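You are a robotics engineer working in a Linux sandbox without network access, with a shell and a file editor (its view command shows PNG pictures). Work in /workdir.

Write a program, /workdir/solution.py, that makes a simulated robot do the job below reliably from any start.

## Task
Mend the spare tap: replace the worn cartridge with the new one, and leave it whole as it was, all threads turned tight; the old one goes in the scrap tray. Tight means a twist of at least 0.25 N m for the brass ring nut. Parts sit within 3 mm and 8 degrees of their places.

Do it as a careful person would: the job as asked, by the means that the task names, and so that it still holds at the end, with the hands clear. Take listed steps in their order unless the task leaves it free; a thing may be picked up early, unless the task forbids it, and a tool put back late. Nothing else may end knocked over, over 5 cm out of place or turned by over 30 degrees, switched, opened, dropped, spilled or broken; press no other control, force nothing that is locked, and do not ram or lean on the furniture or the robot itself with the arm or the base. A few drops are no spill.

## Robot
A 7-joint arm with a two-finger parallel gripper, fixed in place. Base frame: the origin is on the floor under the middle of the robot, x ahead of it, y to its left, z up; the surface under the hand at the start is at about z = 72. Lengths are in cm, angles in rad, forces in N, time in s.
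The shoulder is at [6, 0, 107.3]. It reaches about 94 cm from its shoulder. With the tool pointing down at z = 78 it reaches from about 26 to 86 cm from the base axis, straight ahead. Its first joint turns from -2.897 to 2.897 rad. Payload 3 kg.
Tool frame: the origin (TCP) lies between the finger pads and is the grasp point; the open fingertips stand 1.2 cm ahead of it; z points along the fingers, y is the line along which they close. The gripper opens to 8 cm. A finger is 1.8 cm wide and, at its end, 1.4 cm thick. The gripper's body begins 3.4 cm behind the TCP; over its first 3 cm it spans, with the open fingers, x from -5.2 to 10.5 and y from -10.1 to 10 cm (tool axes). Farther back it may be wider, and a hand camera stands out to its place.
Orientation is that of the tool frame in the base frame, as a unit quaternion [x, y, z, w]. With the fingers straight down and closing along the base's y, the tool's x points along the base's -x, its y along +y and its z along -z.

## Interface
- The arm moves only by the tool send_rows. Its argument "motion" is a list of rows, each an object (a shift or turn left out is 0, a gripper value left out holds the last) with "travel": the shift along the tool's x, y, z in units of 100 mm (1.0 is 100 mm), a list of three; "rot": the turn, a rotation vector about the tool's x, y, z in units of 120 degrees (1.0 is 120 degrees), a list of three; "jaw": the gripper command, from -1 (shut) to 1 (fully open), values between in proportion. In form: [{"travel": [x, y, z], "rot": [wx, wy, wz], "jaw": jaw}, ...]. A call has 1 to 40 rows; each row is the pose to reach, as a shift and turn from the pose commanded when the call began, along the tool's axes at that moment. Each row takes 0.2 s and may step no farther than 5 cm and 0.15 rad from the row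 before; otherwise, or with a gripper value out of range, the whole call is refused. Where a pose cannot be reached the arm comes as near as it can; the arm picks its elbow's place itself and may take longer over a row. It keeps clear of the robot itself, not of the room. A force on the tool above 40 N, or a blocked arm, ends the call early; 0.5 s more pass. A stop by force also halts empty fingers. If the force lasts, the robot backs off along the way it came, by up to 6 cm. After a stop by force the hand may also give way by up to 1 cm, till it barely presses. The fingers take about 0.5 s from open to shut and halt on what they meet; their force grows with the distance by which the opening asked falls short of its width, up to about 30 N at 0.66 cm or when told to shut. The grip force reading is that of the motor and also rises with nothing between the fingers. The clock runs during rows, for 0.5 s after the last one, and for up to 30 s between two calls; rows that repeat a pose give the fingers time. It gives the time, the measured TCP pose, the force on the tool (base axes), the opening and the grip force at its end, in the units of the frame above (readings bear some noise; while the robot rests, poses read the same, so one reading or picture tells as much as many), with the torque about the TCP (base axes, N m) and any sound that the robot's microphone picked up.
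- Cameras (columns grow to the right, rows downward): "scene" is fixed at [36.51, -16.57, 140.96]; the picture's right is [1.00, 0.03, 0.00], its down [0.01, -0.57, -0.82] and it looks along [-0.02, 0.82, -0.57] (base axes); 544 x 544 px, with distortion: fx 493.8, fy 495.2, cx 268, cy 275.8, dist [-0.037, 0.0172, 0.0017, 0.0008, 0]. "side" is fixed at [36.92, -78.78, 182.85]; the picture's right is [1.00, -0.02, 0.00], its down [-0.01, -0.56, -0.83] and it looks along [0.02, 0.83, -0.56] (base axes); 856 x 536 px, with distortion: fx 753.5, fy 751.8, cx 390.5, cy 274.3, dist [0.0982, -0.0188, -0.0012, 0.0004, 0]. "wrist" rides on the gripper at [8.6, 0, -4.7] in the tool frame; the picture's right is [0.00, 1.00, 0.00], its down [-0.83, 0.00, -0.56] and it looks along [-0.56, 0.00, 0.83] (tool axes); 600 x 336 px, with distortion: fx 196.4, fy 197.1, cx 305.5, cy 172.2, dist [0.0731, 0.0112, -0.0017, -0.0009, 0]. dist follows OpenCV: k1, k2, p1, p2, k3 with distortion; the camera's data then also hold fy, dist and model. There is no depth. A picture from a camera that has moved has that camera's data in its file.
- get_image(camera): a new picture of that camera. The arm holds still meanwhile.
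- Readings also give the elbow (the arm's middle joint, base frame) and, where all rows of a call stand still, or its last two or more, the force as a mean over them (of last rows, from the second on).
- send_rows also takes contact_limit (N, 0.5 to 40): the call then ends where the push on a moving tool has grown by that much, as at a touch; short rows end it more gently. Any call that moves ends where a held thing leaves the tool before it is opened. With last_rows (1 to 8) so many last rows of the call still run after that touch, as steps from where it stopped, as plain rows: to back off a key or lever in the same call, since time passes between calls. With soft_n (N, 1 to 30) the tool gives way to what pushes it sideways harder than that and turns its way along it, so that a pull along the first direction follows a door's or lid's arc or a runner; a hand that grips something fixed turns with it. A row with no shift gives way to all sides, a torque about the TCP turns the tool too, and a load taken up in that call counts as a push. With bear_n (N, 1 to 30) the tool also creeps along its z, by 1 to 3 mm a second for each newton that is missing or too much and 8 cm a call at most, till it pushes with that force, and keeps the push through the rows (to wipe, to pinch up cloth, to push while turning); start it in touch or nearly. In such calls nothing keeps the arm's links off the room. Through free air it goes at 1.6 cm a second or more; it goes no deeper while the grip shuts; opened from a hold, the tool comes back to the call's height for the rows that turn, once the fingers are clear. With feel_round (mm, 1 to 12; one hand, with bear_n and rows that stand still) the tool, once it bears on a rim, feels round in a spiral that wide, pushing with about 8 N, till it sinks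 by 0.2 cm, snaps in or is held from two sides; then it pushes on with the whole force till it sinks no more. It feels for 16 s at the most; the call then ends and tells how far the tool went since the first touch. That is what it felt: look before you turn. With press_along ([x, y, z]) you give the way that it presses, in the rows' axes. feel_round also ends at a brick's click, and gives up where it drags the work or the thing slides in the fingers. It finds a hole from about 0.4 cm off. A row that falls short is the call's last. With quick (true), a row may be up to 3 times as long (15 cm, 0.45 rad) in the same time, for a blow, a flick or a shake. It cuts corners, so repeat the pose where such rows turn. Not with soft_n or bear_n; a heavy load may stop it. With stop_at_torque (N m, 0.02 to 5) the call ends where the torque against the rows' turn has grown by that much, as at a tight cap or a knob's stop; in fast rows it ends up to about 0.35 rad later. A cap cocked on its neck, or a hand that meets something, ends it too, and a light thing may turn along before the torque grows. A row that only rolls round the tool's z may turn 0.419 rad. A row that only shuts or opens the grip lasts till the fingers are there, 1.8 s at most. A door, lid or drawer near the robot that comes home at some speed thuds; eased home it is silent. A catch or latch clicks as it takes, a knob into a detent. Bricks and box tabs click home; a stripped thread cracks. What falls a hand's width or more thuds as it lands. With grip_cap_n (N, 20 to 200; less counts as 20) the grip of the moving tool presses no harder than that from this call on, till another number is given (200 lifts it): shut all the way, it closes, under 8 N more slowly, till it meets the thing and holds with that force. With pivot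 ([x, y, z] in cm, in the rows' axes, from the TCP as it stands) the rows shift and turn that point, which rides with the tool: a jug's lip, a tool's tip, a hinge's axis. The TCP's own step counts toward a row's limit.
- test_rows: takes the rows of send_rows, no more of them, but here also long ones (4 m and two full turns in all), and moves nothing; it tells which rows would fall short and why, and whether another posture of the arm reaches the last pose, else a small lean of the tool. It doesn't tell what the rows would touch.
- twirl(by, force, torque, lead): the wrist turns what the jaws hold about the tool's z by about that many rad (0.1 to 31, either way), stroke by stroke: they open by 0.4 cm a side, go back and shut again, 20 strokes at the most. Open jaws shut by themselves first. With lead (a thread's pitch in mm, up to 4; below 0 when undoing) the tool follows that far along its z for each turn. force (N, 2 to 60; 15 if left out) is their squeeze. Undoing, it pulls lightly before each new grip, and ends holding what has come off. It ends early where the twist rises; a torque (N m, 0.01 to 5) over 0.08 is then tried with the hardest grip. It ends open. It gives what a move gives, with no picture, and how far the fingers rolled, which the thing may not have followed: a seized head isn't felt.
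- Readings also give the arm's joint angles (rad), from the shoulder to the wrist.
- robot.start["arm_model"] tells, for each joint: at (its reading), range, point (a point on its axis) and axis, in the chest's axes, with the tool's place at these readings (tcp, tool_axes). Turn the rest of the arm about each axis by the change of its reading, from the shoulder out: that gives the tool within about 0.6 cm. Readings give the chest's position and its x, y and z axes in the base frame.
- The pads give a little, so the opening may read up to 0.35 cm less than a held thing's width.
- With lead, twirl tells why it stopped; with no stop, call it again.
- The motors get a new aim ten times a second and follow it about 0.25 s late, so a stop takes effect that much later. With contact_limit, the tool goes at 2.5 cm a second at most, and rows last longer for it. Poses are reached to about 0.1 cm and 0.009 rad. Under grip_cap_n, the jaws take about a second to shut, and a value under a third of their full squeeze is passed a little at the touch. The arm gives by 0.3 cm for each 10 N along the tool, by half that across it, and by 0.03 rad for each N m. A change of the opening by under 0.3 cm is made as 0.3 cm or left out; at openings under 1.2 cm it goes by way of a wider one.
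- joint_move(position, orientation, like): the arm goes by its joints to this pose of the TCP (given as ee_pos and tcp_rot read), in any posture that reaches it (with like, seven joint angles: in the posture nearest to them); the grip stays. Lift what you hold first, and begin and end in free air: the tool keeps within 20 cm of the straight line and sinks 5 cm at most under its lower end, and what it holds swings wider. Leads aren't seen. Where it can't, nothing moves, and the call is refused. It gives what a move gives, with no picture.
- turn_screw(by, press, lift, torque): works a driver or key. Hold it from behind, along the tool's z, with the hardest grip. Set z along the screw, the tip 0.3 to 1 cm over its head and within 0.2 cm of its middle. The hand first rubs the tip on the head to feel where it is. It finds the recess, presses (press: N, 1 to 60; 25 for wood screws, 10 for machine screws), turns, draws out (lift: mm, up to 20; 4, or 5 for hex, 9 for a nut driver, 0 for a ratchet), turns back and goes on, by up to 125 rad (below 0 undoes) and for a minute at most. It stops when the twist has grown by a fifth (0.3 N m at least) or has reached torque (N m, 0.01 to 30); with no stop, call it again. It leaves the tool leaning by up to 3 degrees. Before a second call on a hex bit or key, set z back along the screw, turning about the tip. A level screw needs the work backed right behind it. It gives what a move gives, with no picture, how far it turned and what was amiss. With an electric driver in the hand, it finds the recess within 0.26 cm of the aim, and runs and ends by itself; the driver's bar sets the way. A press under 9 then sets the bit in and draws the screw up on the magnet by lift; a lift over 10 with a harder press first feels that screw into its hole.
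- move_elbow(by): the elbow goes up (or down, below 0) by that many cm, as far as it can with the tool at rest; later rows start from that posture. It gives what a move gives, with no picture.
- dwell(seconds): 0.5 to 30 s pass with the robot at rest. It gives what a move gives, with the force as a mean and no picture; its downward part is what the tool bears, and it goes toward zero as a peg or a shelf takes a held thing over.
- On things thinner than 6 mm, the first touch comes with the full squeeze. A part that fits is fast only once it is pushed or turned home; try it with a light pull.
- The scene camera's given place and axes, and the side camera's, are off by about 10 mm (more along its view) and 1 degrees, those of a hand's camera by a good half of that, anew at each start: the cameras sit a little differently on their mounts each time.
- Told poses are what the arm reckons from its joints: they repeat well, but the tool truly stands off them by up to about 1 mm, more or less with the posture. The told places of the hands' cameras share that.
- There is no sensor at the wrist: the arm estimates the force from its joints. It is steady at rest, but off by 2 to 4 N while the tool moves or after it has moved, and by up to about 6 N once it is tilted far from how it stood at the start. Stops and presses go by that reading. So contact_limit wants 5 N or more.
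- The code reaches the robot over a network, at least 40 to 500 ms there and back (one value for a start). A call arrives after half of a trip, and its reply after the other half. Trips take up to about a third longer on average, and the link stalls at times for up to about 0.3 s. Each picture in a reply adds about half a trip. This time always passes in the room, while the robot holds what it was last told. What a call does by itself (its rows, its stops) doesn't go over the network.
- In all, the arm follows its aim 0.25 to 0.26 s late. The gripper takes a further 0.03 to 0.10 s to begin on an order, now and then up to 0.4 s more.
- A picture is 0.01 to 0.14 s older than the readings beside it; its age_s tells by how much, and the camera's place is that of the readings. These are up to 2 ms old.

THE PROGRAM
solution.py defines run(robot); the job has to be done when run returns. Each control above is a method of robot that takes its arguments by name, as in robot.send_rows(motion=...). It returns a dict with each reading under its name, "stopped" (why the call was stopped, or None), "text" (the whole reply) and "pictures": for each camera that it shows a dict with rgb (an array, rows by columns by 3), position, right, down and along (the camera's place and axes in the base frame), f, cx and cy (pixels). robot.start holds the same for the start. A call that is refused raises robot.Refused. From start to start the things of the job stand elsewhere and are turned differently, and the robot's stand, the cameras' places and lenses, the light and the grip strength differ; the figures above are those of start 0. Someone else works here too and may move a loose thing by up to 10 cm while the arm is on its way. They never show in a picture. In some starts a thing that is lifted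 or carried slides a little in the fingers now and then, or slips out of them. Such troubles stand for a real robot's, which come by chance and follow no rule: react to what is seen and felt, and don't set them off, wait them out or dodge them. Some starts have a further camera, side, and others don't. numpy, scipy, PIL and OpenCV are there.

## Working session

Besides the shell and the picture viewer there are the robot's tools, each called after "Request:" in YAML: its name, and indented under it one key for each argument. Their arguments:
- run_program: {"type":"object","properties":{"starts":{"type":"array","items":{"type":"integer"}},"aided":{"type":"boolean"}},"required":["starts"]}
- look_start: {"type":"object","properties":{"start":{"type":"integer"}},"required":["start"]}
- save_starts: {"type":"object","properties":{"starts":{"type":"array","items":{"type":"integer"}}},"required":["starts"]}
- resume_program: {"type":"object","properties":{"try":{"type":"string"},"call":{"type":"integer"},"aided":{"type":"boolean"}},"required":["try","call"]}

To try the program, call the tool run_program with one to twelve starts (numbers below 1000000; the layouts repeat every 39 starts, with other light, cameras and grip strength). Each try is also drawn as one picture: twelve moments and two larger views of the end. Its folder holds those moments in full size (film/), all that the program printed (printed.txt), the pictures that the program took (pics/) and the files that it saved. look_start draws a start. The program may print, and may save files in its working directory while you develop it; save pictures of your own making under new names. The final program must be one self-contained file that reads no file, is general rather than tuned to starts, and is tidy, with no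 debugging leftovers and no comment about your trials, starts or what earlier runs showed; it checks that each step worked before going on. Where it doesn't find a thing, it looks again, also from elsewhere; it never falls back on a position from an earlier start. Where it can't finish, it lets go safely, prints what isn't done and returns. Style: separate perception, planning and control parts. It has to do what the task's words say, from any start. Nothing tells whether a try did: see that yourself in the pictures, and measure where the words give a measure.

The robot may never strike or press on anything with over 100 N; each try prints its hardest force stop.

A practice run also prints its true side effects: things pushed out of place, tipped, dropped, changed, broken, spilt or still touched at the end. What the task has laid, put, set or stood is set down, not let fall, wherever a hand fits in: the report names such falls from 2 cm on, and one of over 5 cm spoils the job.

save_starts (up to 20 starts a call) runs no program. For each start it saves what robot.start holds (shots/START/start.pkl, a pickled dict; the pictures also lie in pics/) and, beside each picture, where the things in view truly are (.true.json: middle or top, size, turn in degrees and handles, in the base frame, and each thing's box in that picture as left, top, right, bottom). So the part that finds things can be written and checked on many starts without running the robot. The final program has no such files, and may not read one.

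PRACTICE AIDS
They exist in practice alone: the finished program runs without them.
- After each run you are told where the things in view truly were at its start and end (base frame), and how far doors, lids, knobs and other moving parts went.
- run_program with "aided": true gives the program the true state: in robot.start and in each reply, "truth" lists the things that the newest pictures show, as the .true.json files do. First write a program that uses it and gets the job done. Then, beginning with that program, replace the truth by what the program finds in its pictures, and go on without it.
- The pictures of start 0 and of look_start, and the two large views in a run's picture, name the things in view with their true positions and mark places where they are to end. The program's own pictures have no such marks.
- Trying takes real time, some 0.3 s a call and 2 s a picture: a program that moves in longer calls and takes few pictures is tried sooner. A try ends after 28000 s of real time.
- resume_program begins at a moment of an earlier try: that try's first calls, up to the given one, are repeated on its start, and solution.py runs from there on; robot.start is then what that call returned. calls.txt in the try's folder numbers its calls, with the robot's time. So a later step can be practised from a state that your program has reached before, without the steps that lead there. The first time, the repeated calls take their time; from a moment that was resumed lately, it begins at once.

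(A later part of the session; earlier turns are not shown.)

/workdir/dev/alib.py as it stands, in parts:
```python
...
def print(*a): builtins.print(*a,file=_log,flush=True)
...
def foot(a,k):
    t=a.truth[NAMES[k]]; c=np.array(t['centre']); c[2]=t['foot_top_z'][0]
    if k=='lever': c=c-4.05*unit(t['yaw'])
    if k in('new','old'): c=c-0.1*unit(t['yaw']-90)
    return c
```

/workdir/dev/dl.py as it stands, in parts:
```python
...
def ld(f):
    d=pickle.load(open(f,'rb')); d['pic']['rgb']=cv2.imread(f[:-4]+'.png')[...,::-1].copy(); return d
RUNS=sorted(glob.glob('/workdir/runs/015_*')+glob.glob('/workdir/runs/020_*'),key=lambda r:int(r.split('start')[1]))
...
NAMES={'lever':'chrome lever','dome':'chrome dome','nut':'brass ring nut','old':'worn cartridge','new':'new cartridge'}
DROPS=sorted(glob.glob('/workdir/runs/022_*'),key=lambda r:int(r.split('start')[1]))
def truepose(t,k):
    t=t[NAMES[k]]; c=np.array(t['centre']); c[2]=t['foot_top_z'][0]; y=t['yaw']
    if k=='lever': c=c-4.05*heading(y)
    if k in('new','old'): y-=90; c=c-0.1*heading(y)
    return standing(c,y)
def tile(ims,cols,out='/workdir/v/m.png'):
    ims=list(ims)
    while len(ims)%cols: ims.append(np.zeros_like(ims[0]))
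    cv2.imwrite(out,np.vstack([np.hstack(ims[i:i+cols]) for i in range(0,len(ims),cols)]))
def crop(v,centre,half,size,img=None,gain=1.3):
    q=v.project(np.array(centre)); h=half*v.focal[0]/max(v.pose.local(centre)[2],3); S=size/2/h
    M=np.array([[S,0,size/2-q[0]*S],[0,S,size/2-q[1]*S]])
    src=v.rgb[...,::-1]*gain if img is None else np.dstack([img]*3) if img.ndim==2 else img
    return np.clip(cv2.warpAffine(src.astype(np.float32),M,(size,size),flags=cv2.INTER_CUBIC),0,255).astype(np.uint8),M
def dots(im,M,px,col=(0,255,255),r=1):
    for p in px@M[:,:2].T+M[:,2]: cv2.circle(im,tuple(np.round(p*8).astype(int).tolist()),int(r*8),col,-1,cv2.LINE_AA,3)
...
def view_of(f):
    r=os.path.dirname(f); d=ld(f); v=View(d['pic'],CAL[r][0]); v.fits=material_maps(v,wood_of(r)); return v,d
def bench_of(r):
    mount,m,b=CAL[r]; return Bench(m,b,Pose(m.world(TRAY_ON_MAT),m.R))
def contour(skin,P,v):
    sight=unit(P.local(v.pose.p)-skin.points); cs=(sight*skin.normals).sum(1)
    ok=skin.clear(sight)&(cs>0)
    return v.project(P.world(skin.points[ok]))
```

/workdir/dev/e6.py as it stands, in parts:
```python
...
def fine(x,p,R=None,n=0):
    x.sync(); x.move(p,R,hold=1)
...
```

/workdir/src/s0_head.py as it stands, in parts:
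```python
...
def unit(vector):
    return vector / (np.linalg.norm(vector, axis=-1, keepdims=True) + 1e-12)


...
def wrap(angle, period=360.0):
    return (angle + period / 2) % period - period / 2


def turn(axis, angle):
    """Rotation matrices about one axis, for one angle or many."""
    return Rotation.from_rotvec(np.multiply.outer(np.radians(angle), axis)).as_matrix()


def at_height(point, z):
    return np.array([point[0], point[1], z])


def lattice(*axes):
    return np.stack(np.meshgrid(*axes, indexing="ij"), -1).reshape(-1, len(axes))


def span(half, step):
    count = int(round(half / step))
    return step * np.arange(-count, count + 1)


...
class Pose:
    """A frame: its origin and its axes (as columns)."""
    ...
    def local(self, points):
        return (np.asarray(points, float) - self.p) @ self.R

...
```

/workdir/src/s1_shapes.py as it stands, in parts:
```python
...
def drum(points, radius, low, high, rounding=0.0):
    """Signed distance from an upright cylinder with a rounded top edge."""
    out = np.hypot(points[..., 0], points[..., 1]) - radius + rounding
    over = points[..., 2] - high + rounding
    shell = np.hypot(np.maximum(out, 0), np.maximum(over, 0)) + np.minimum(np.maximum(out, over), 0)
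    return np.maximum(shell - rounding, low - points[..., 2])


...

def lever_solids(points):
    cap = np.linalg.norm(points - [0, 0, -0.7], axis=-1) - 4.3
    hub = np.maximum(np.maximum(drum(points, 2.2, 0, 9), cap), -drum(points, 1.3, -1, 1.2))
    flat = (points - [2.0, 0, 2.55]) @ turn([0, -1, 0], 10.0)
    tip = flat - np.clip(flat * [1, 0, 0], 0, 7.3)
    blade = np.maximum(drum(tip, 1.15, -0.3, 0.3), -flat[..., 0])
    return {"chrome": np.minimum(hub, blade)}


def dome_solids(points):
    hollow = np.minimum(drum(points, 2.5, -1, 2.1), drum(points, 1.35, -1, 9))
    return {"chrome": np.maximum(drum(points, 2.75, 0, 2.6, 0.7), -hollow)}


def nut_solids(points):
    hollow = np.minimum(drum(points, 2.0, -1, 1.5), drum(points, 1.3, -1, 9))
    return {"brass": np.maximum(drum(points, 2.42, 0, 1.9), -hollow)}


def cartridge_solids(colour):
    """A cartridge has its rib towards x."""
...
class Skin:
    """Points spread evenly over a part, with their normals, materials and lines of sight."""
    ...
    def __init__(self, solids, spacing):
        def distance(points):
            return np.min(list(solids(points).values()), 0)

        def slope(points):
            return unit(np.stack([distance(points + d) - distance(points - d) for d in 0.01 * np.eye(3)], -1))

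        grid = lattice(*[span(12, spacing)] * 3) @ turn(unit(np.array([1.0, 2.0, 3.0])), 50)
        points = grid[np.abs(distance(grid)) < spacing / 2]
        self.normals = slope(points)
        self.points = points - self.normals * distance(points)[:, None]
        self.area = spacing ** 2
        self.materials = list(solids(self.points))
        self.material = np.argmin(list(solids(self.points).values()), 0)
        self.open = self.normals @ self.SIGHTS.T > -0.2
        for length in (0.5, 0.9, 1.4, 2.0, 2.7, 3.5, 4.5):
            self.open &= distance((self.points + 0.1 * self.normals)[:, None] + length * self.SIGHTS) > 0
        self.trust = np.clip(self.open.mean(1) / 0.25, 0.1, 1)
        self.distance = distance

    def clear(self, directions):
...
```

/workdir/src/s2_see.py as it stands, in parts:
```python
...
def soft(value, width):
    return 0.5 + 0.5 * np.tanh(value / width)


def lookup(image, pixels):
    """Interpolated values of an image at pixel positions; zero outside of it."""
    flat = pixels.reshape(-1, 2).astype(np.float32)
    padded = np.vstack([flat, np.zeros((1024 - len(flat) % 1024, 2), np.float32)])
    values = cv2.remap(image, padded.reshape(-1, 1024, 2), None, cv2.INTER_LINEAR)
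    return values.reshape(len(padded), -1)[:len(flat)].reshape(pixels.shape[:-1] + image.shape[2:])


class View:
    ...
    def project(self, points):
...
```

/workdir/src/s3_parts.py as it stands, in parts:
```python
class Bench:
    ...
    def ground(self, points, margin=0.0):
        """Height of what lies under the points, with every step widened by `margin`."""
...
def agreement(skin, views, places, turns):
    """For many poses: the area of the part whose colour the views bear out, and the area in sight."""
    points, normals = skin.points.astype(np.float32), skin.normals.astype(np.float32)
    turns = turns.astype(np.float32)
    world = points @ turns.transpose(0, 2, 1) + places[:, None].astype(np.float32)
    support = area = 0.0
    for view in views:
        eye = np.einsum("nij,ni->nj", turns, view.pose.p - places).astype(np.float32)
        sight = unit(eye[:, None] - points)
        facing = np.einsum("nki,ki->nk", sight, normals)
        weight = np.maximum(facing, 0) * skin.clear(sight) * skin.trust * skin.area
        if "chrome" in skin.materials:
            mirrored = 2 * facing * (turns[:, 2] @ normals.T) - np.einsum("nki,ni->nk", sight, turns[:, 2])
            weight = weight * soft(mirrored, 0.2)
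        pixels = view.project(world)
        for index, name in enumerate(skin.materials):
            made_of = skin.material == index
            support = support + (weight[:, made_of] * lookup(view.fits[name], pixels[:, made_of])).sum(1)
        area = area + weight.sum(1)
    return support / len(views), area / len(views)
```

View /workdir/v/m.png

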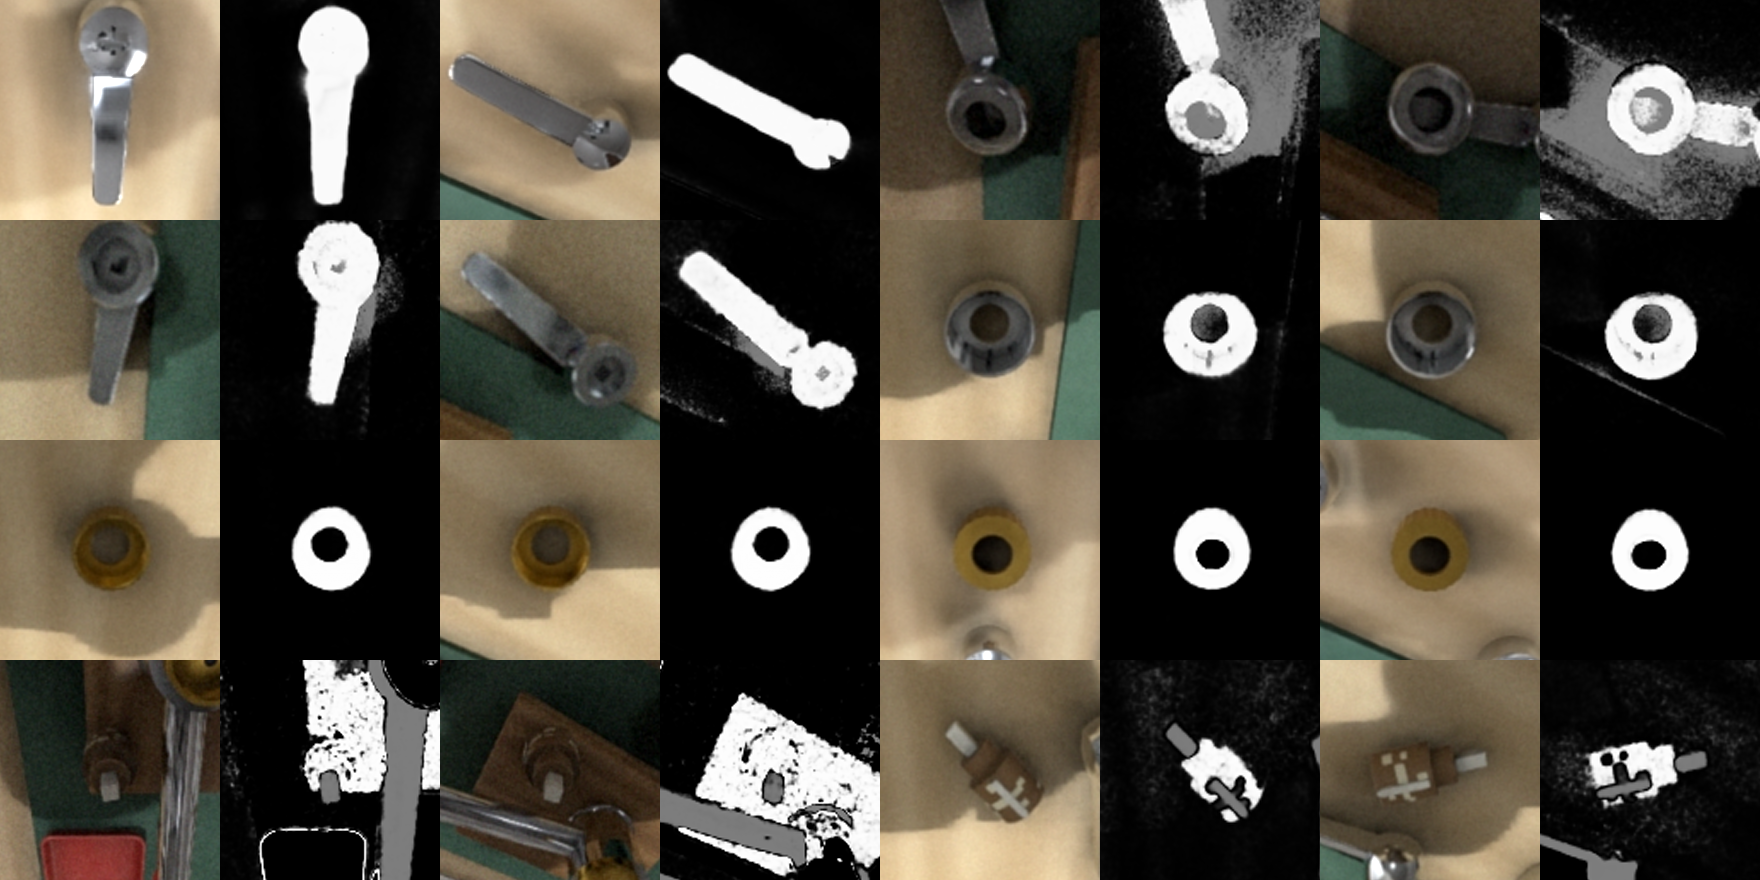

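```bash
cd /workdir/src && python - <<'E'
s=open('s1_shapes.py').read()
s=s.replace("        self.distance = distance\n","""        self.trust[np.array(self.materials)[self.material] == "white"] *= 3
        self.inner = (self.normals[:, :2] * self.points[:, :2]).sum(1) < -1.5
        self.distance = distance
""")
s+='''
@dataclass(eq=False)
class Part:
    """A part of the tap; its frame lies in the middle of its foot."""

    name: str
    solids: object
    middle: float
    radius: float
    keyed: bool

    def __post_init__(self):
        self.coarse, self.fine = Skin(self.solids, 0.6), Skin(self.solids, 0.25)
        self.centre = self.middle * UP


LEVER = Part("lever", lever_solids, 2.0, 2.2, True)
DOME = Part("dome", dome_solids, 1.3, 2.75, False)
NUT = Part("ring nut", nut_solids, 0.95, 2.45, False)
WORN = Part("worn cartridge", cartridge_solids("brown"), 2.2, 1.75, True)
NEW = Part("new cartridge", cartridge_solids("blue"), 2.2, 1.75, True)

'''
open('s1_shapes.py','w').write(s)
s=open('s3_parts.py').read()
s=s.replace("weight = weight * soft(mirrored, 0.2)","weight = weight * soft(mirrored + 2 * skin.inner * (turns[:, 2, 2:] < 0), 0.2)")
s+='''
def settle(skin, bench, places, turns):
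    """The places, raised or lowered till the part rests on what is under it."""
    world = skin.points @ turns.transpose(0, 2, 1) + places[:, None]
    return places + UP * (bench.ground(world, -0.4) - world[..., 2]).max(1)[:, None]


def climb(rate, middles, turns, shift, twist, rounds, brood=24):
    """Improves each of some poses by trying ever smaller random changes; the best comes first."""
    dice = np.random.default_rng(0)
    each = np.arange(len(middles))
    for scale in np.geomspace(1, 0.12, rounds):
        change = dice.normal(size=(len(each), brood, 6)) * scale * np.r_[shift, np.radians(twist)]
        change *= dice.random(change.shape) < 0.6
        change[:, 0] = 0
        moved = middles[:, None] + change[..., :3]
        turned = Rotation.from_rotvec(change[..., 3:].reshape(-1, 3)).as_matrix().reshape(-1, brood, 3, 3) @ turns[:, None]
        marks = rate(moved.reshape(-1, 3), turned.reshape(-1, 3, 3)).reshape(-1, brood)
        pick = marks.argmax(1)
        middles, turns, marks = moved[each, pick], turned[each, pick], marks[each, pick]
    order = np.argsort(-marks)
    return middles[order], turns[order]


def spots(part, views, bench, around, reach, count):
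    """The likeliest places for the middle of a part, from where the views show its colour."""
    steps = span(reach, 0.5)
    cells = lattice(steps, steps, [0.0]) + at_height(around, 0)
    cells[:, 2] = bench.ground(cells) + 2.2
    disc = cv2.getStructuringElement(cv2.MORPH_ELLIPSE, (9, 9)).astype(np.float32)
    plan = np.mean([lookup(v.fits[part.fine.materials[0]], v.project(cells)) for v in views], 0)
    plan = cv2.filter2D(plan.reshape(len(steps), -1), -1, disc / disc.sum(), borderType=cv2.BORDER_CONSTANT).ravel()
    found = []
    for _ in range(count):
        found.append(cells[plan.argmax()])
        plan[np.linalg.norm(cells[:, :2] - found[-1][:2], axis=1) < 3.0] = -np.inf
    return np.array(found)


def fit_pose(part, views, bench, middles, turns, twist):
    """The resting pose that the views bear out best, starting from the given ones, and its quality."""
    def places(skin, middles, turns):
        return settle(skin, bench, middles - turns @ part.centre, turns)

    def rater(skin):
        return lambda middles, turns: agreement(skin, views, places(skin, middles, turns), turns)[0]

    marks = np.concatenate([rater(part.coarse)(middles[i:i + 500], turns[i:i + 500]) for i in range(0, len(turns), 500)])
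    chosen = []
    for i in np.argsort(-marks):
        if len(chosen) < 12 and all(np.linalg.norm(middles[i] - middles[j]) + 4 * np.linalg.norm(turns[i] - turns[j]) > 2.5 for j in chosen):
            chosen.append(i)
    middles, turns = climb(rater(part.coarse), middles[chosen], turns[chosen], [0.8, 0.8, 0], twist, 12)
    middles, turns = climb(rater(part.fine), middles[:2], turns[:2], [0.15, 0.15, 0], np.divide(twist, 4), 8)
    place = places(part.fine, middles[:1], turns[:1])
    support, area = agreement(part.fine, views, place, turns[:1])
    return Pose(place[0], turns[0]), float(support[0]), float(area[0])


def find_upright(part, views, bench, around, reach):
    yaws = turn(UP, np.arange(0, 360, 15.0) if part.keyed else [0.0])
    middles = spots(part, views, bench, around, reach, 4)
    return fit_pose(part, views, bench, np.repeat(middles, len(yaws), 0), np.tile(yaws, (len(middles), 1, 1)), [0, 0, 12 * part.keyed])


def find_fallen(part, views, bench, around, reach):
    leans = [(azimuth, tilt) for tilt in np.arange(0, 181, 22.5)
             for azimuth in np.linspace(0, 360, 1 + int(15 * np.sin(np.radians(tilt))), endpoint=False)]
    rolls = np.arange(0, 360, 20.0 if part is LEVER else 60.0) if part.keyed else [0.0]
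    turns = Rotation.from_euler("ZYZ", [(a, t, roll) for a, t in leans for roll in rolls], degrees=True).as_matrix()
    middles = spots(part, views, bench, around, reach, 3)
    return fit_pose(part, views, bench, np.repeat(middles, len(turns), 0), np.tile(turns, (len(middles), 1, 1)), [14, 14, 14])

'''
open('s3_parts.py','w').write(s)
E
cd ../dev && cat >> dl.py <<'E'
PART={'lever':LEVER,'dome':DOME,'nut':NUT,'old':WORN,'new':NEW}
E
cat > t7.py <<'E'
from dl import *
rows={}
for r in RUNS[::2]:
    B=bench_of(r)
    for f in sorted(glob.glob(r+'/p*.pkl')):
        tag=f.split('/')[-1][4:-4]; k=tag.split('_')[0]
        if not tag.endswith(('far','near','parked','close')) or k=='old': continue
        v,d=view_of(f); T=truepose(d['truth'],k); t0=time.time()
        P,s,a=find_upright(PART[k],[v],B,T.p+[1,1,0],6)
        e=np.r_[((P.p-T.p)@d['R'])[:2],((P.p-d['ee'])@d['R'])[:2],wrap(P.yaw-T.yaw)*PART[k].keyed,s/a,a,time.time()-t0]
        if abs(e[:2]).max()>.4 or abs(e[4])>12: print(f[-32:],e)
        rows.setdefault(tag,[]).append(e)
for k,v in rows.items():
    v=np.array(v); print('%-14s n%2d median'%(k,len(v)),np.median(v,0),'mad',np.median(abs(v-np.median(v,0)),0)[:5]*1.5,'min',v.min(0)[5])
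E
time python t7.py
```

```text
/runs/015_start1/p25_new_far.pkl [ -0.     0.1    0.33   0.15 -63.83   0.74  14.87   0.42]
runs/015_start1/p26_new_near.pkl [-0.06  0.11 -0.14  0.05 30.73  0.81 17.65  0.43]
uns/015_start1/p27_new_close.pkl [ -0.05   0.09  -0.16   0.04 -43.83   0.8   18.97   0.41]
uns/015_start3/p27_new_close.pkl [-0.01  0.01  0.01  0.08 14.15  0.84 18.42  0.4 ]
/runs/015_start5/p25_new_far.pkl [  0.01  -0.07   0.03  -0.09 -55.03   0.78  14.89   0.38]
runs/015_start5/p26_new_near.pkl [  0.08  -0.14   0.07  -0.27 -64.48   0.81  17.49   0.37]
uns/015_start5/p27_new_close.pkl [  0.09  -0.14   0.12  -0.11 -46.23   0.77  19.04   0.38]
/runs/020_start7/p17_new_far.pkl [ -0.09   0.02  -0.14   0.15 -58.08   0.73  15.38   0.38]
runs/020_start7/p18_new_near.pkl [ -0.     0.01  -0.05  -0.09 -70.48   0.84  16.97   0.37]
uns/020_start7/p19_new_close.pkl [  0.01   0.01  -0.    -0.   -39.19   0.8   18.71   0.38]
runs/020_start7/p24_nut_near.pkl [ 1.5   0.01 -3.88 -0.53  0.    0.86 17.19  0.2 ]
/runs/020_start9/p17_new_far.pkl [-0.07 -0.12  0.14 -0.26 13.96  0.74 14.94  0.38]
runs/020_start9/p18_new_near.pkl [-0.05 -0.12 -0.21 -0.2  42.49  0.77 16.98  0.38]
runs/020_start13/p17_new_far.pkl [ -0.16   0.22  -0.14   0.21 -64.38   0.72  14.86   0.38]
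uns/020_start13/p18_new_near.pkl [  1.52   0.54  -3.84  -0.5  -40.02   0.78  19.56   0.38]
runs/020_start13/p19_new_far.pkl [ -0.12   0.22  -0.17   0.11 -66.92   0.71  14.72   0.38]
uns/020_start13/p20_new_near.pkl [ -0.05   0.2   -0.     0.25 -69.73   0.78  16.33   0.38]
ns/020_start13/p21_new_close.pkl [ -0.04   0.2   -0.03   0.16 -56.52   0.76  18.26   0.38]
uns/020_start15/p18_new_near.pkl [ 0.15 -0.04  0.12 -0.15 49.35  0.77 17.07  0.36]
runs/020_start17/p17_new_far.pkl [ 0.03 -0.02 -0.1   0.04 26.54  0.72 14.8   0.37]
uns/020_start17/p18_new_near.pkl [ 0.06  0.03  0.21 -0.09 51.24  0.79 16.61  0.38]
ns/020_start17/p19_new_close.pkl [ 0.12  0.04  0.07  0.17 15.97  0.81 18.18  0.37]
lever_parked   n 8 median [-0.1   0.13 -0.13  0.14  0.34  0.67 21.99  0.67] mad [0.03 0.07 0.04 0.13 0.93] min 0.4923059292872785
dome_parked    n 8 median [ 0.13 -0.    0.01  0.05  0.    0.85 10.93  0.31] mad [0.08 0.07 0.07 0.08 0.  ] min 0.8253482319789622
nut_parked     n 8 median [ 0.04 -0.    0.11 -0.03  0.    0.82 16.19  0.21] mad [0.16 0.09 0.1  0.13 0.  ] min 0.8116161657235096
new_far        n 9 median [ -0.07   0.02  -0.1    0.11 -55.03   0.73  14.89   0.38] mad [ 0.09  0.13  0.14  0.1  17.83] min 0.7019026379232347
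new_near       n 9 median [-0.    0.01 -0.   -0.15 10.59  0.79 17.07  0.38] mad [ 0.09  0.14  0.18  0.18 60.97] min 0.7658039563885979
new_close      n 8 median [  0.03   0.01   0.04   0.02 -14.74   0.8   18.56   0.38] mad [ 0.1   0.12  0.1   0.18 43.49] min 0.760601565816967
nut_far        n10 median [-0.05 -0.02 -0.03  0.03  0.    0.71 15.14  0.21] mad [0.13 0.1  0.09 0.08 0.  ] min 0.6506555112743693
nut_near       n10 median [ 0.13  0.01  0.03 -0.03  0.    0.84 16.38  0.21] mad [0.15 0.03 0.27 0.07 0.  ] min 0.7980758606409963
nut_close      n 8 median [ 0.12  0.03  0.14  0.06  0.    0.84 16.53  0.21] mad [0.11 0.06 0.13 0.09 0.  ] min 0.821387751416831
dome_far       n 8 median [ 0.05 -0.08  0.15 -0.05  0.    0.89 13.48  0.31] mad [0.07 0.11 0.02 0.07 0.  ] min 0.8618760439068581
dome_near      n 8 median [ 0.13 -0.01  0.12 -0.11  0.    0.85 10.98  0.31] mad [0.05 0.07 0.07 0.08 0.  ] min 0.8241917054068298
dome_close     n 8 median [0.23 0.02 0.22 0.05 0.   0.79 9.21 0.31] mad [0.1  0.07 0.12 0.09 0.  ] min 0.7583163616548367
lever_far      n 8 median [-0.22 -0.03 -0.24 -0.1   0.54  0.75 31.11  0.67] mad [0.06 0.06 0.18 0.12 0.55] min 0.6992936743100355
lever_near     n 8 median [-0.1   0.11 -0.12  0.17  0.02  0.68 22.1   0.67] mad [0.05 0.06 0.08 0.08 0.55] min 0.5034094908620907
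lever_close    n 8 median [ 0.12  0.05  0.14  0.06 -0.4   0.63 16.69  0.67] mad [0.08 0.07 0.1  0.12 0.35] min 0.3726202899087244
real	0m59.446s
user	1m0.264s
sys	0m0.940s
```

```bash
cd /workdir/dev && cat > t8.py <<'E'
from dl import *
ims=[]
r='/workdir/runs/022_start'
for st,k,tw in(('0','lever',0),('3','lever',1),('9','lever',1),('7','lever',1)):
    B=bench_of(r+st); V,D=zip(*[view_of(f) for f in sorted(glob.glob(r+st+'/p*_%s_look.pkl'%k))]); c=np.array(D[0]['truth'][NAMES[k]]['centre'])
    t0=time.time(); P,s,a=(find_fallen if tw else find_upright)(PART[k],V[:3],B,c,6); print(P.p,P.tilt,P.yaw,s/a,a,time.time()-t0,D[0]['truth'][NAMES[k]])
    for v in V:
        im,M=crop(v,P.world([4,0,2]),7.5,440); dots(im,M,contour(PART[k].fine,P,v),r=.6); ims.append(im)
tile(ims,4)
E
python t8.py
```

```text
[26.61 44.2  72.09] 0.0 -46.872945646417485 0.6981147265908846 29.68530059743161 1.2695772647857666 {'name': 'chrome lever', 'centre': [29.3, 41.4, 74.2], 'size': [12.5, 4.4, 4.3], 'yaw': -48.0, 'tilt': 0, 'foot_top_z': [72.0, 76.3]}
[28.33 40.52 74.37] 93.5502663899667 -19.0137160435268 0.6993249333377528 12.860466885222422 2.2344770431518555 {'name': 'chrome lever', 'centre': [32.8, 41.3, 73.7], 'size': [12.5, 4.4, 4.3], 'yaw': -19.0, 'tilt': 90, 'foot_top_z': [70.7, 76.7]}
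[14.59 46.04 72.93] 24.568158207412765 -143.61802395156624 0.7454370899646037 27.532825853175666 2.2187459468841553 {'name': 'chrome lever', 'centre': [10.9, 43.3, 73.2], 'size': [12.5, 4.4, 4.3], 'yaw': -144.0, 'tilt': 23, 'foot_top_z': [68.8, 77.7]}
[34.88 46.   75.62] 167.62222565000468 -56.11896438200804 0.8126987075520343 27.412895591966272 2.2509992122650146 {'name': 'chrome lever', 'centre': [37.5, 42.7, 73.7], 'size': [12.5, 4.4, 4.3], 'yaw': -57.0, 'tilt': 162, 'foot_top_z': [70.4, 77.0]}
```

View /workdir/v/m.png

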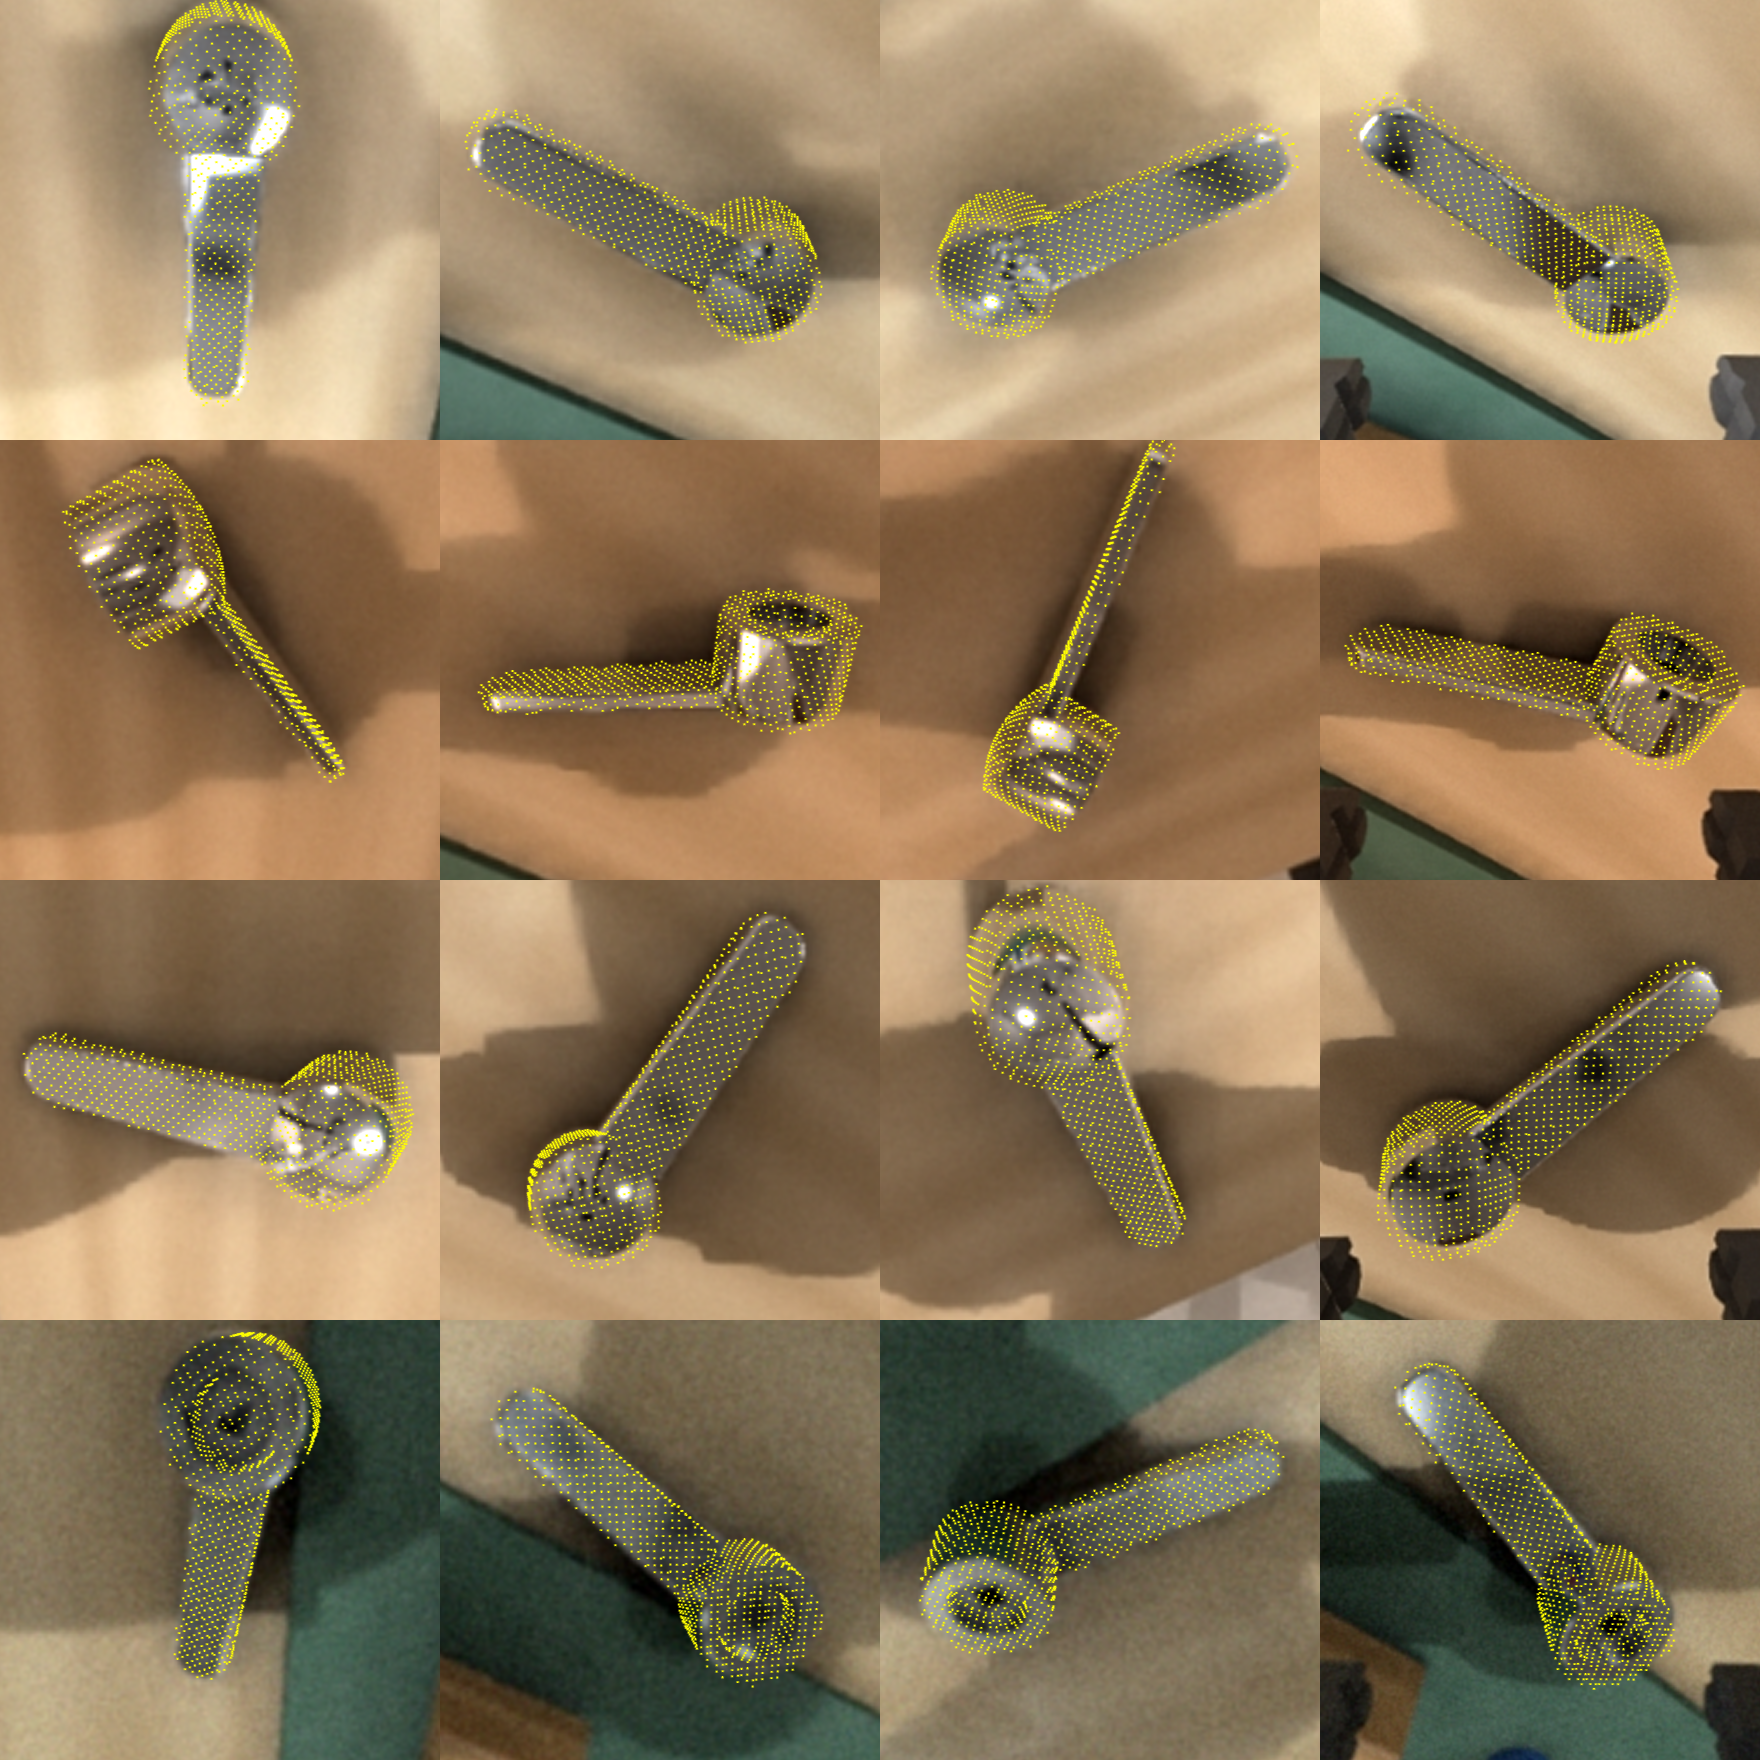

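```bash
cd /workdir/src && python - <<'E'
s=open('s1_shapes.py').read()
a=s.index("        grid = lattice(*[span(12"); b=s.index("        self.area = spacing")
s=s[:a]+'''        askew = turn(unit(np.array([1.0, 2.0, 3.0])), 50)
        cells = lattice(*[span(12, 3 * spacing)] * 3) @ askew
        cells = cells[np.abs(distance(cells)) < 3 * spacing]
        grid = (cells[:, None] + lattice(*[span(spacing, spacing)] * 3) @ askew).reshape(-1, 3)
        points = grid[np.abs(distance(grid)) < spacing / 2]
        self.normals = slope(points)
        points = points - self.normals * distance(points)[:, None]
        on_face = np.abs(distance(points)) < 0.01
        self.points, self.normals = points[on_face], self.normals[on_face]
'''+s[b:]
open('s1_shapes.py','w').write(s)
E
cd ../dev && cat > t9.py <<'E'
from dl import *
import sys
k=sys.argv[1]; S=[]
for r in RUNS[::2]:
    fs=[f for f in sorted(glob.glob(r+'/p*_%s_*.pkl'%k)) if f.endswith(('near.pkl','close.pkl','far.pkl'))]
    if len(fs)==3:
        V,D=zip(*[view_of(f) for f in fs]); S.append([V,truepose(D[0]['truth'],k)])
for r in DROPS:
    V,D=zip(*[view_of(f) for f in sorted(glob.glob(r+'/p*_%s_look.pkl'%k))]) if glob.glob(r+'/p*_%s_look.pkl'%k) else (0,0)
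    if V and D[0]['truth'][NAMES[k]]['tilt']==0 and D[0]['truth'][NAMES[k]]['foot_top_z'][0]<72.1: S+=[[V,truepose(D[0]['truth'],k)]]*2
def lever(x):
    rc,zc,top,z0,sl,L,hw,th=x
    R=(rc**2+(top-zc)**2)/2/(top-zc)
    def f(points):
        cap=np.linalg.norm(points-[0,0,top-R],axis=-1)-R
        side=np.hypot(points[...,0],points[...,1])-2.2+(2.2-rc)*np.clip(points[...,2]-zc+1,0,1)**2
        hub=np.maximum(np.maximum(np.maximum(side,-points[...,2]),np.minimum(cap,points[...,2]-zc)),-drum(points,1.3,-1,1.2))
        flat=(points-[1.8,0,z0])@turn([0,-1,0],sl); tip=flat-np.clip(flat*[1,0,0],0,L)
        return {'chrome':np.minimum(hub,np.maximum(drum(tip,hw,-th,0),-flat[...,0]))}
    return f
def dome(x):
    def f(points):
        return {'chrome':np.maximum(drum(points,x[0],0,x[1],x[2]),-np.minimum(drum(points,2.5,-1,x[1]-.4),drum(points,x[3],-1,9)))}
    return f
fn,x,st={'lever':(lever,[2.0,3.0,3.6,2.85,10,7.3,1.1,.6],[.1,.15,.15,.15,1.5,.2,.08,0]),'dome':(dome,[2.75,2.6,.7,1.35],[.07,.1,.2,.07])}[k]
x=np.array(x,float); st=np.array(st)
def ev(x): 
    sk=Skin(fn(x),.16); return sum(agreement(sk,V,P.p[None],P.R[None])[0][0] for V,P in S)
for it in range(4):
    sk=Skin(fn(x),.16)
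    for s in S:
        V,P=s; m,t=climb(lambda m,t:agreement(sk,V,m,t)[0],P.p[None],P.R[None],[.1,.1,0],[0,0,1.0*(k=='lever')],5,12); s[1]=Pose(m[0],t[0])
    for rep in range(2):
      for i in range(len(x)):
        if st[i]==0: continue
        e=np.eye(len(x))[i]*st[i]; ts=np.array([-1,-.5,0,.5,1]); a,b,c=np.polyfit(ts,[ev(x+t*e) for t in ts],2)
        x=x+e*(np.clip(-b/2/a,-1,1) if a<0 else np.sign(b))
    print(x,ev(x)/len(S),flush=True)
E
(timeout 550 python t9.py lever > /tmp/a.txt &  timeout 550 python t9.py dome; wait; cat /tmp/a.txt)
```

```text
[2.74 2.53 0.61 1.21] 10.484638887940013
[2.76 2.5  0.58 1.22] 10.538856696965789
[2.76 2.36 0.47 1.16] 10.64566117627357
[2.75 2.38 0.53 1.19] 10.797024434440404
[1.96 2.94 3.3  2.63 8.65 7.38 1.16 0.6 ] 19.726554329453005
[1.99 2.93 3.11 2.63 8.38 7.41 1.16 0.6 ] 19.830853824047068
```

```bash
cd /workdir/src && python - <<'E'
s=open('s1_shapes.py').read()
a=s.index("def lever_solids"); b=s.index("def nut_solids")
s=s[:a]+'''def lever_solids(points):
    """The lever has its blade towards x."""
    cap = np.linalg.norm(points - [0, 0, -0.45], axis=-1) - 3.95
    side = drum(points, 2.2, 0, 9) + 0.2 * np.clip(points[..., 2] - 1.95, 0, 1) ** 2
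    hub = np.maximum(np.maximum(side, cap), -drum(points, 1.3, -1, 1.0))
    flat = (points - [1.8, 0, 2.7]) @ turn([0, -1, 0], 9.5)
    blade = np.maximum(drum(flat - np.clip(flat * [1, 0, 0], 0, 7.4), 1.15, -0.6, 0), -flat[..., 0])
    return {"chrome": np.minimum(hub, blade)}


def dome_solids(points):
    hollow = np.minimum(drum(points, 2.5, -1, 2.1), drum(points, 1.3, -1, 9))
    return {"chrome": np.maximum(drum(points, 2.75, 0, 2.55, 0.6), -hollow)}


'''+s[b:]
s=s.replace("Skin(self.solids, 0.25)","Skin(self.solids, 0.22)")
open('s1_shapes.py','w').write(s)
E
cd ../dev && grep -c FEEL ../runs/020_*/log.txt | tr '\n' ' '; cat > t10.py <<'E'
from dl import *
for r in DROPS:
    d=ld(sorted(glob.glob(r+'/p*all.pkl'))[-1]); B=bench_of(r); T=d['truth']
    if 'tap leaflet' in T: print(B.tap.local(T['tap leaflet']['centre']),T['tap leaflet']['size'],T['tap leaflet']['yaw'],T.get('spare tap',{}).get('size'))
ims=[]
r=RUNS[8]; B=bench_of(r)
sp=B.tap.world(np.linspace([2,0,7.2],[16.3,0,10.6],12))
for f in ['p00_survey','p01_survey','p02_survey','p03_survey']:
    v,d=view_of(r+'/'+f+'.pkl'); im,M=crop(v,B.tap.world([8,0,8]),13,440); dots(im,M,v.project(sp),r=2); ims.append(im)
tile(ims,4)
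E
python t10.py; cat > t11.py <<'E'
from dl import *
ims=[]
for r in DROPS:
    B=bench_of(r)
    for k in PART:
        fs=sorted(glob.glob(r+'/p*_%s_look.pkl'%k))
        if not fs: continue
        V,D=zip(*[view_of(f) for f in fs[:3]]); t=D[0]['truth'][NAMES[k]]; c=np.array(t['centre'])
        if c[2]>85: continue
        t0=time.time(); P,s,a=find_fallen(PART[k],V,B,c,5)
        e=P.world({'lever':[4.05,0,2.15],'dome':[0,0,1.3],'nut':[0,0,.95]}.get(k,[0,0,3.45]))-c
        bad=abs(P.tilt-t['tilt'])>10 or abs(e).max()>.5
        print(r[-7:],'%-5s tilt %3d vs %3d'%(k,P.tilt,t['tilt']),e,'q %.2f area %.0f  %.1fs'%(s/a,a,time.time()-t0),'BAD'*int(bad))
        if bad:
            im,M=crop(V[1],c,7,300); dots(im,M,contour(PART[k].coarse,P,V[1]),r=.8); ims.append(im)
tile(ims,6,'/workdir/v/m2.png')
E
python t11.py
```

```text
../runs/020_start10/log.txt:0 ../runs/020_start11/log.txt:0 ../runs/020_start12/log.txt:0 ../runs/020_start13/log.txt:0 ../runs/020_start14/log.txt:0 ../runs/020_start15/log.txt:4 ../runs/020_start16/log.txt:0 ../runs/020_start17/log.txt:0 ../runs/020_start18/log.txt:1 ../runs/020_start7/log.txt:1 ../runs/020_start8/log.txt:0 ../runs/020_start9/log.txt:1 [11.74 23.73 12.3 ] [42.0, 19.3, 26.5] -43.0 [23.5, 12.0, 12.6]
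[ 2.93 27.88 12.3 ] [42.0, 19.3, 26.5] -40.0 [23.5, 12.0, 12.6]
[12.91 27.5  12.3 ] [42.0, 19.3, 26.5] -47.0 [23.5, 12.0, 12.6]
[-2.98 25.45 12.3 ] [42.0, 19.3, 26.5] -45.0 [23.5, 12.0, 12.6]
[-0.86 24.52 12.3 ] [42.0, 19.3, 26.5] -42.0 [23.5, 12.0, 12.6]
[-4.87 26.65 12.3 ] [42.0, 19.3, 26.5] -39.0 [23.5, 12.0, 12.6]
[-3.94 27.81 12.3 ] [42.0, 19.3, 26.5] -39.0 [23.5, 12.0, 12.6]
[ 8.43 25.56 12.3 ] [42.0, 19.3, 26.5] -42.0 [23.5, 12.0, 12.6]
[ 2.65 24.56 12.3 ] [42.0, 19.3, 26.5] -45.0 [23.5, 12.0, 12.6]
[-4.26 25.3  12.3 ] [42.0, 19.3, 26.5] -46.0 [23.5, 12.0, 12.6]
_start0 lever tilt   0 vs   0 [ 0.07 -0.1  -0.08] q 0.82 area 28  7.0s 
_start0 dome  tilt   0 vs   0 [0.08 0.04 0.01] q 0.89 area 14  3.5s 
_start0 nut   tilt   0 vs   0 [ 0.06  0.06 -0.04] q 0.75 area 15  3.0s 
_start0 old   tilt  90 vs  90 [ 0.11  0.02 -0.15] q 0.38 area 23  3.5s 
_start0 new   tilt  91 vs  90 [0.03 0.03 0.05] q 0.87 area 22  2.7s 
_start2 lever tilt  23 vs  23 [-0.02  0.11  0.03] q 0.87 area 27  5.3s 
_start2 dome  tilt 177 vs 180 [-0.02  0.13  0.05] q 0.81 area 20  2.8s 
_start2 nut   tilt   0 vs 180 [ 0.13  0.11 -0.04] q 0.72 area 14  2.8s BAD
_start2 old   tilt  85 vs  83 [-0.32  1.68 -0.2 ] q 0.33 area 24  2.9s BAD
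_start3 lever tilt  88 vs  90 [0.07 0.19 0.04] q 0.78 area 12  5.8s 
_start3 dome  tilt   0 vs   0 [ 0.01 -0.01  0.01] q 0.88 area 14  2.5s 
_start3 nut   tilt  35 vs 139 [ 0.13  0.01 -0.12] q 0.83 area 16  1.8s BAD
_start3 old   tilt  90 vs  90 [ 0.03  0.11 -0.05] q 0.49 area 23  1.9s 
_start3 new   tilt  64 vs  62 [-0.01 -0.07 -0.04] q 0.81 area 22  1.7s 
_start7 lever tilt 164 vs 162 [0.11 0.07 0.  ] q 0.87 area 27  3.8s 
_start7 dome  tilt  23 vs  30 [-0.1   0.05 -0.22] q 0.89 area 13  2.1s 
_start7 nut   tilt  12 vs  13 [ 0.09  0.04 -0.05] q 0.84 area 15  1.4s 
_start7 old   tilt  90 vs  90 [-0.1  -0.1   0.05] q 0.33 area 23  1.9s 
_start7 new   tilt  88 vs  90 [-0.19 -0.12  0.07] q 0.79 area 22  1.7s 
_start8 dome  tilt 156 vs 180 [-7.2  -6.43  0.74] q 0.93 area 20  2.0s BAD
_start8 nut   tilt   0 vs 180 [ 0.01  0.05 -0.04] q 0.64 area 15  1.4s BAD
_start8 old   tilt  93 vs  90 [-0.06  0.07 -0.05] q 0.49 area 24  1.8s 
_start8 new   tilt  91 vs  90 [ 0.05 -0.02  0.05] q 0.75 area 22  1.8s 
_start9 lever tilt  23 vs  23 [ 0.07 -0.11  0.05] q 0.84 area 26  4.2s 
_start9 dome  tilt   0 vs   0 [ 0.12 -0.    0.01] q 0.84 area 14  1.9s 
_start9 nut   tilt   1 vs   0 [-0.05 -0.09  0.01] q 0.82 area 15  1.1s 
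_start9 old   tilt  90 vs  90 [-0.08 -0.23 -0.05] q 0.41 area 22  1.3s 
_start9 new   tilt   0 vs   0 [ 0.15 -0.05 -0.03] q 0.76 area 13  1.4s 
start13 lever tilt   0 vs   0 [-0.08  0.21 -0.07] q 0.84 area 28  3.9s 
start13 dome  tilt  94 vs 110 [ 0.32  0.49 -0.01] q 0.68 area 16  2.1s BAD
start13 nut   tilt   0 vs   0 [-0.07  0.17 -0.04] q 0.83 area 15  1.4s 
start13 old   tilt  69 vs  63 [-4.25  6.78  4.36] q 0.72 area 22  1.9s BAD
start13 new   tilt  88 vs  90 [ 0.19  0.24 -0.09] q 0.82 area 23  1.9s 
start20 lever tilt 158 vs 147 [-0.05  0.05 -0.2 ] q 0.79 area 27  4.4s BAD
start20 dome  tilt  15 vs  18 [-0.13  0.01 -0.07] q 0.84 area 14  1.5s 
start20 nut   tilt   7 vs   0 [-0.08 -0.07  0.25] q 0.87 area 15  0.9s 
start20 old   tilt  66 vs   0 [ 1.13  1.95 -0.54] q 0.63 area 21  1.5s BAD
start20 new   tilt  91 vs  90 [-0.14  0.08  0.05] q 0.76 area 22  1.5s 
start22 lever tilt   2 vs   0 [ 0.05 -0.03 -0.14] q 0.81 area 28  4.0s 
start22 dome  tilt 175 vs 180 [0.07 0.14 0.13] q 0.86 area 19  2.0s 
start22 nut   tilt   0 vs 180 [ 0.08 -0.03 -0.04] q 0.71 area 15  1.4s BAD
start22 old   tilt  90 vs  90 [0.04 0.03 0.05] q 0.29 area 21  1.8s 
start22 new   tilt  90 vs  90 [-0.02  0.15 -0.05] q 0.79 area 22  1.9s 
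start29 lever tilt  93 vs  90 [-0.06  0.04  0.08] q 0.85 area 13  4.4s 
start29 dome  tilt 178 vs 180 [-0.06 -0.    0.02] q 0.83 area 19  2.1s 
start29 nut   tilt   0 vs 180 [ 0.03 -0.01 -0.04] q 0.70 area 15  1.4s BAD
start29 old   tilt  90 vs  90 [-0.06  0.01 -0.15] q 0.43 area 23  1.4s 
start29 new   tilt  90 vs  90 [-0.21 -0.05  0.05] q 0.78 area 22  1.2s 
```

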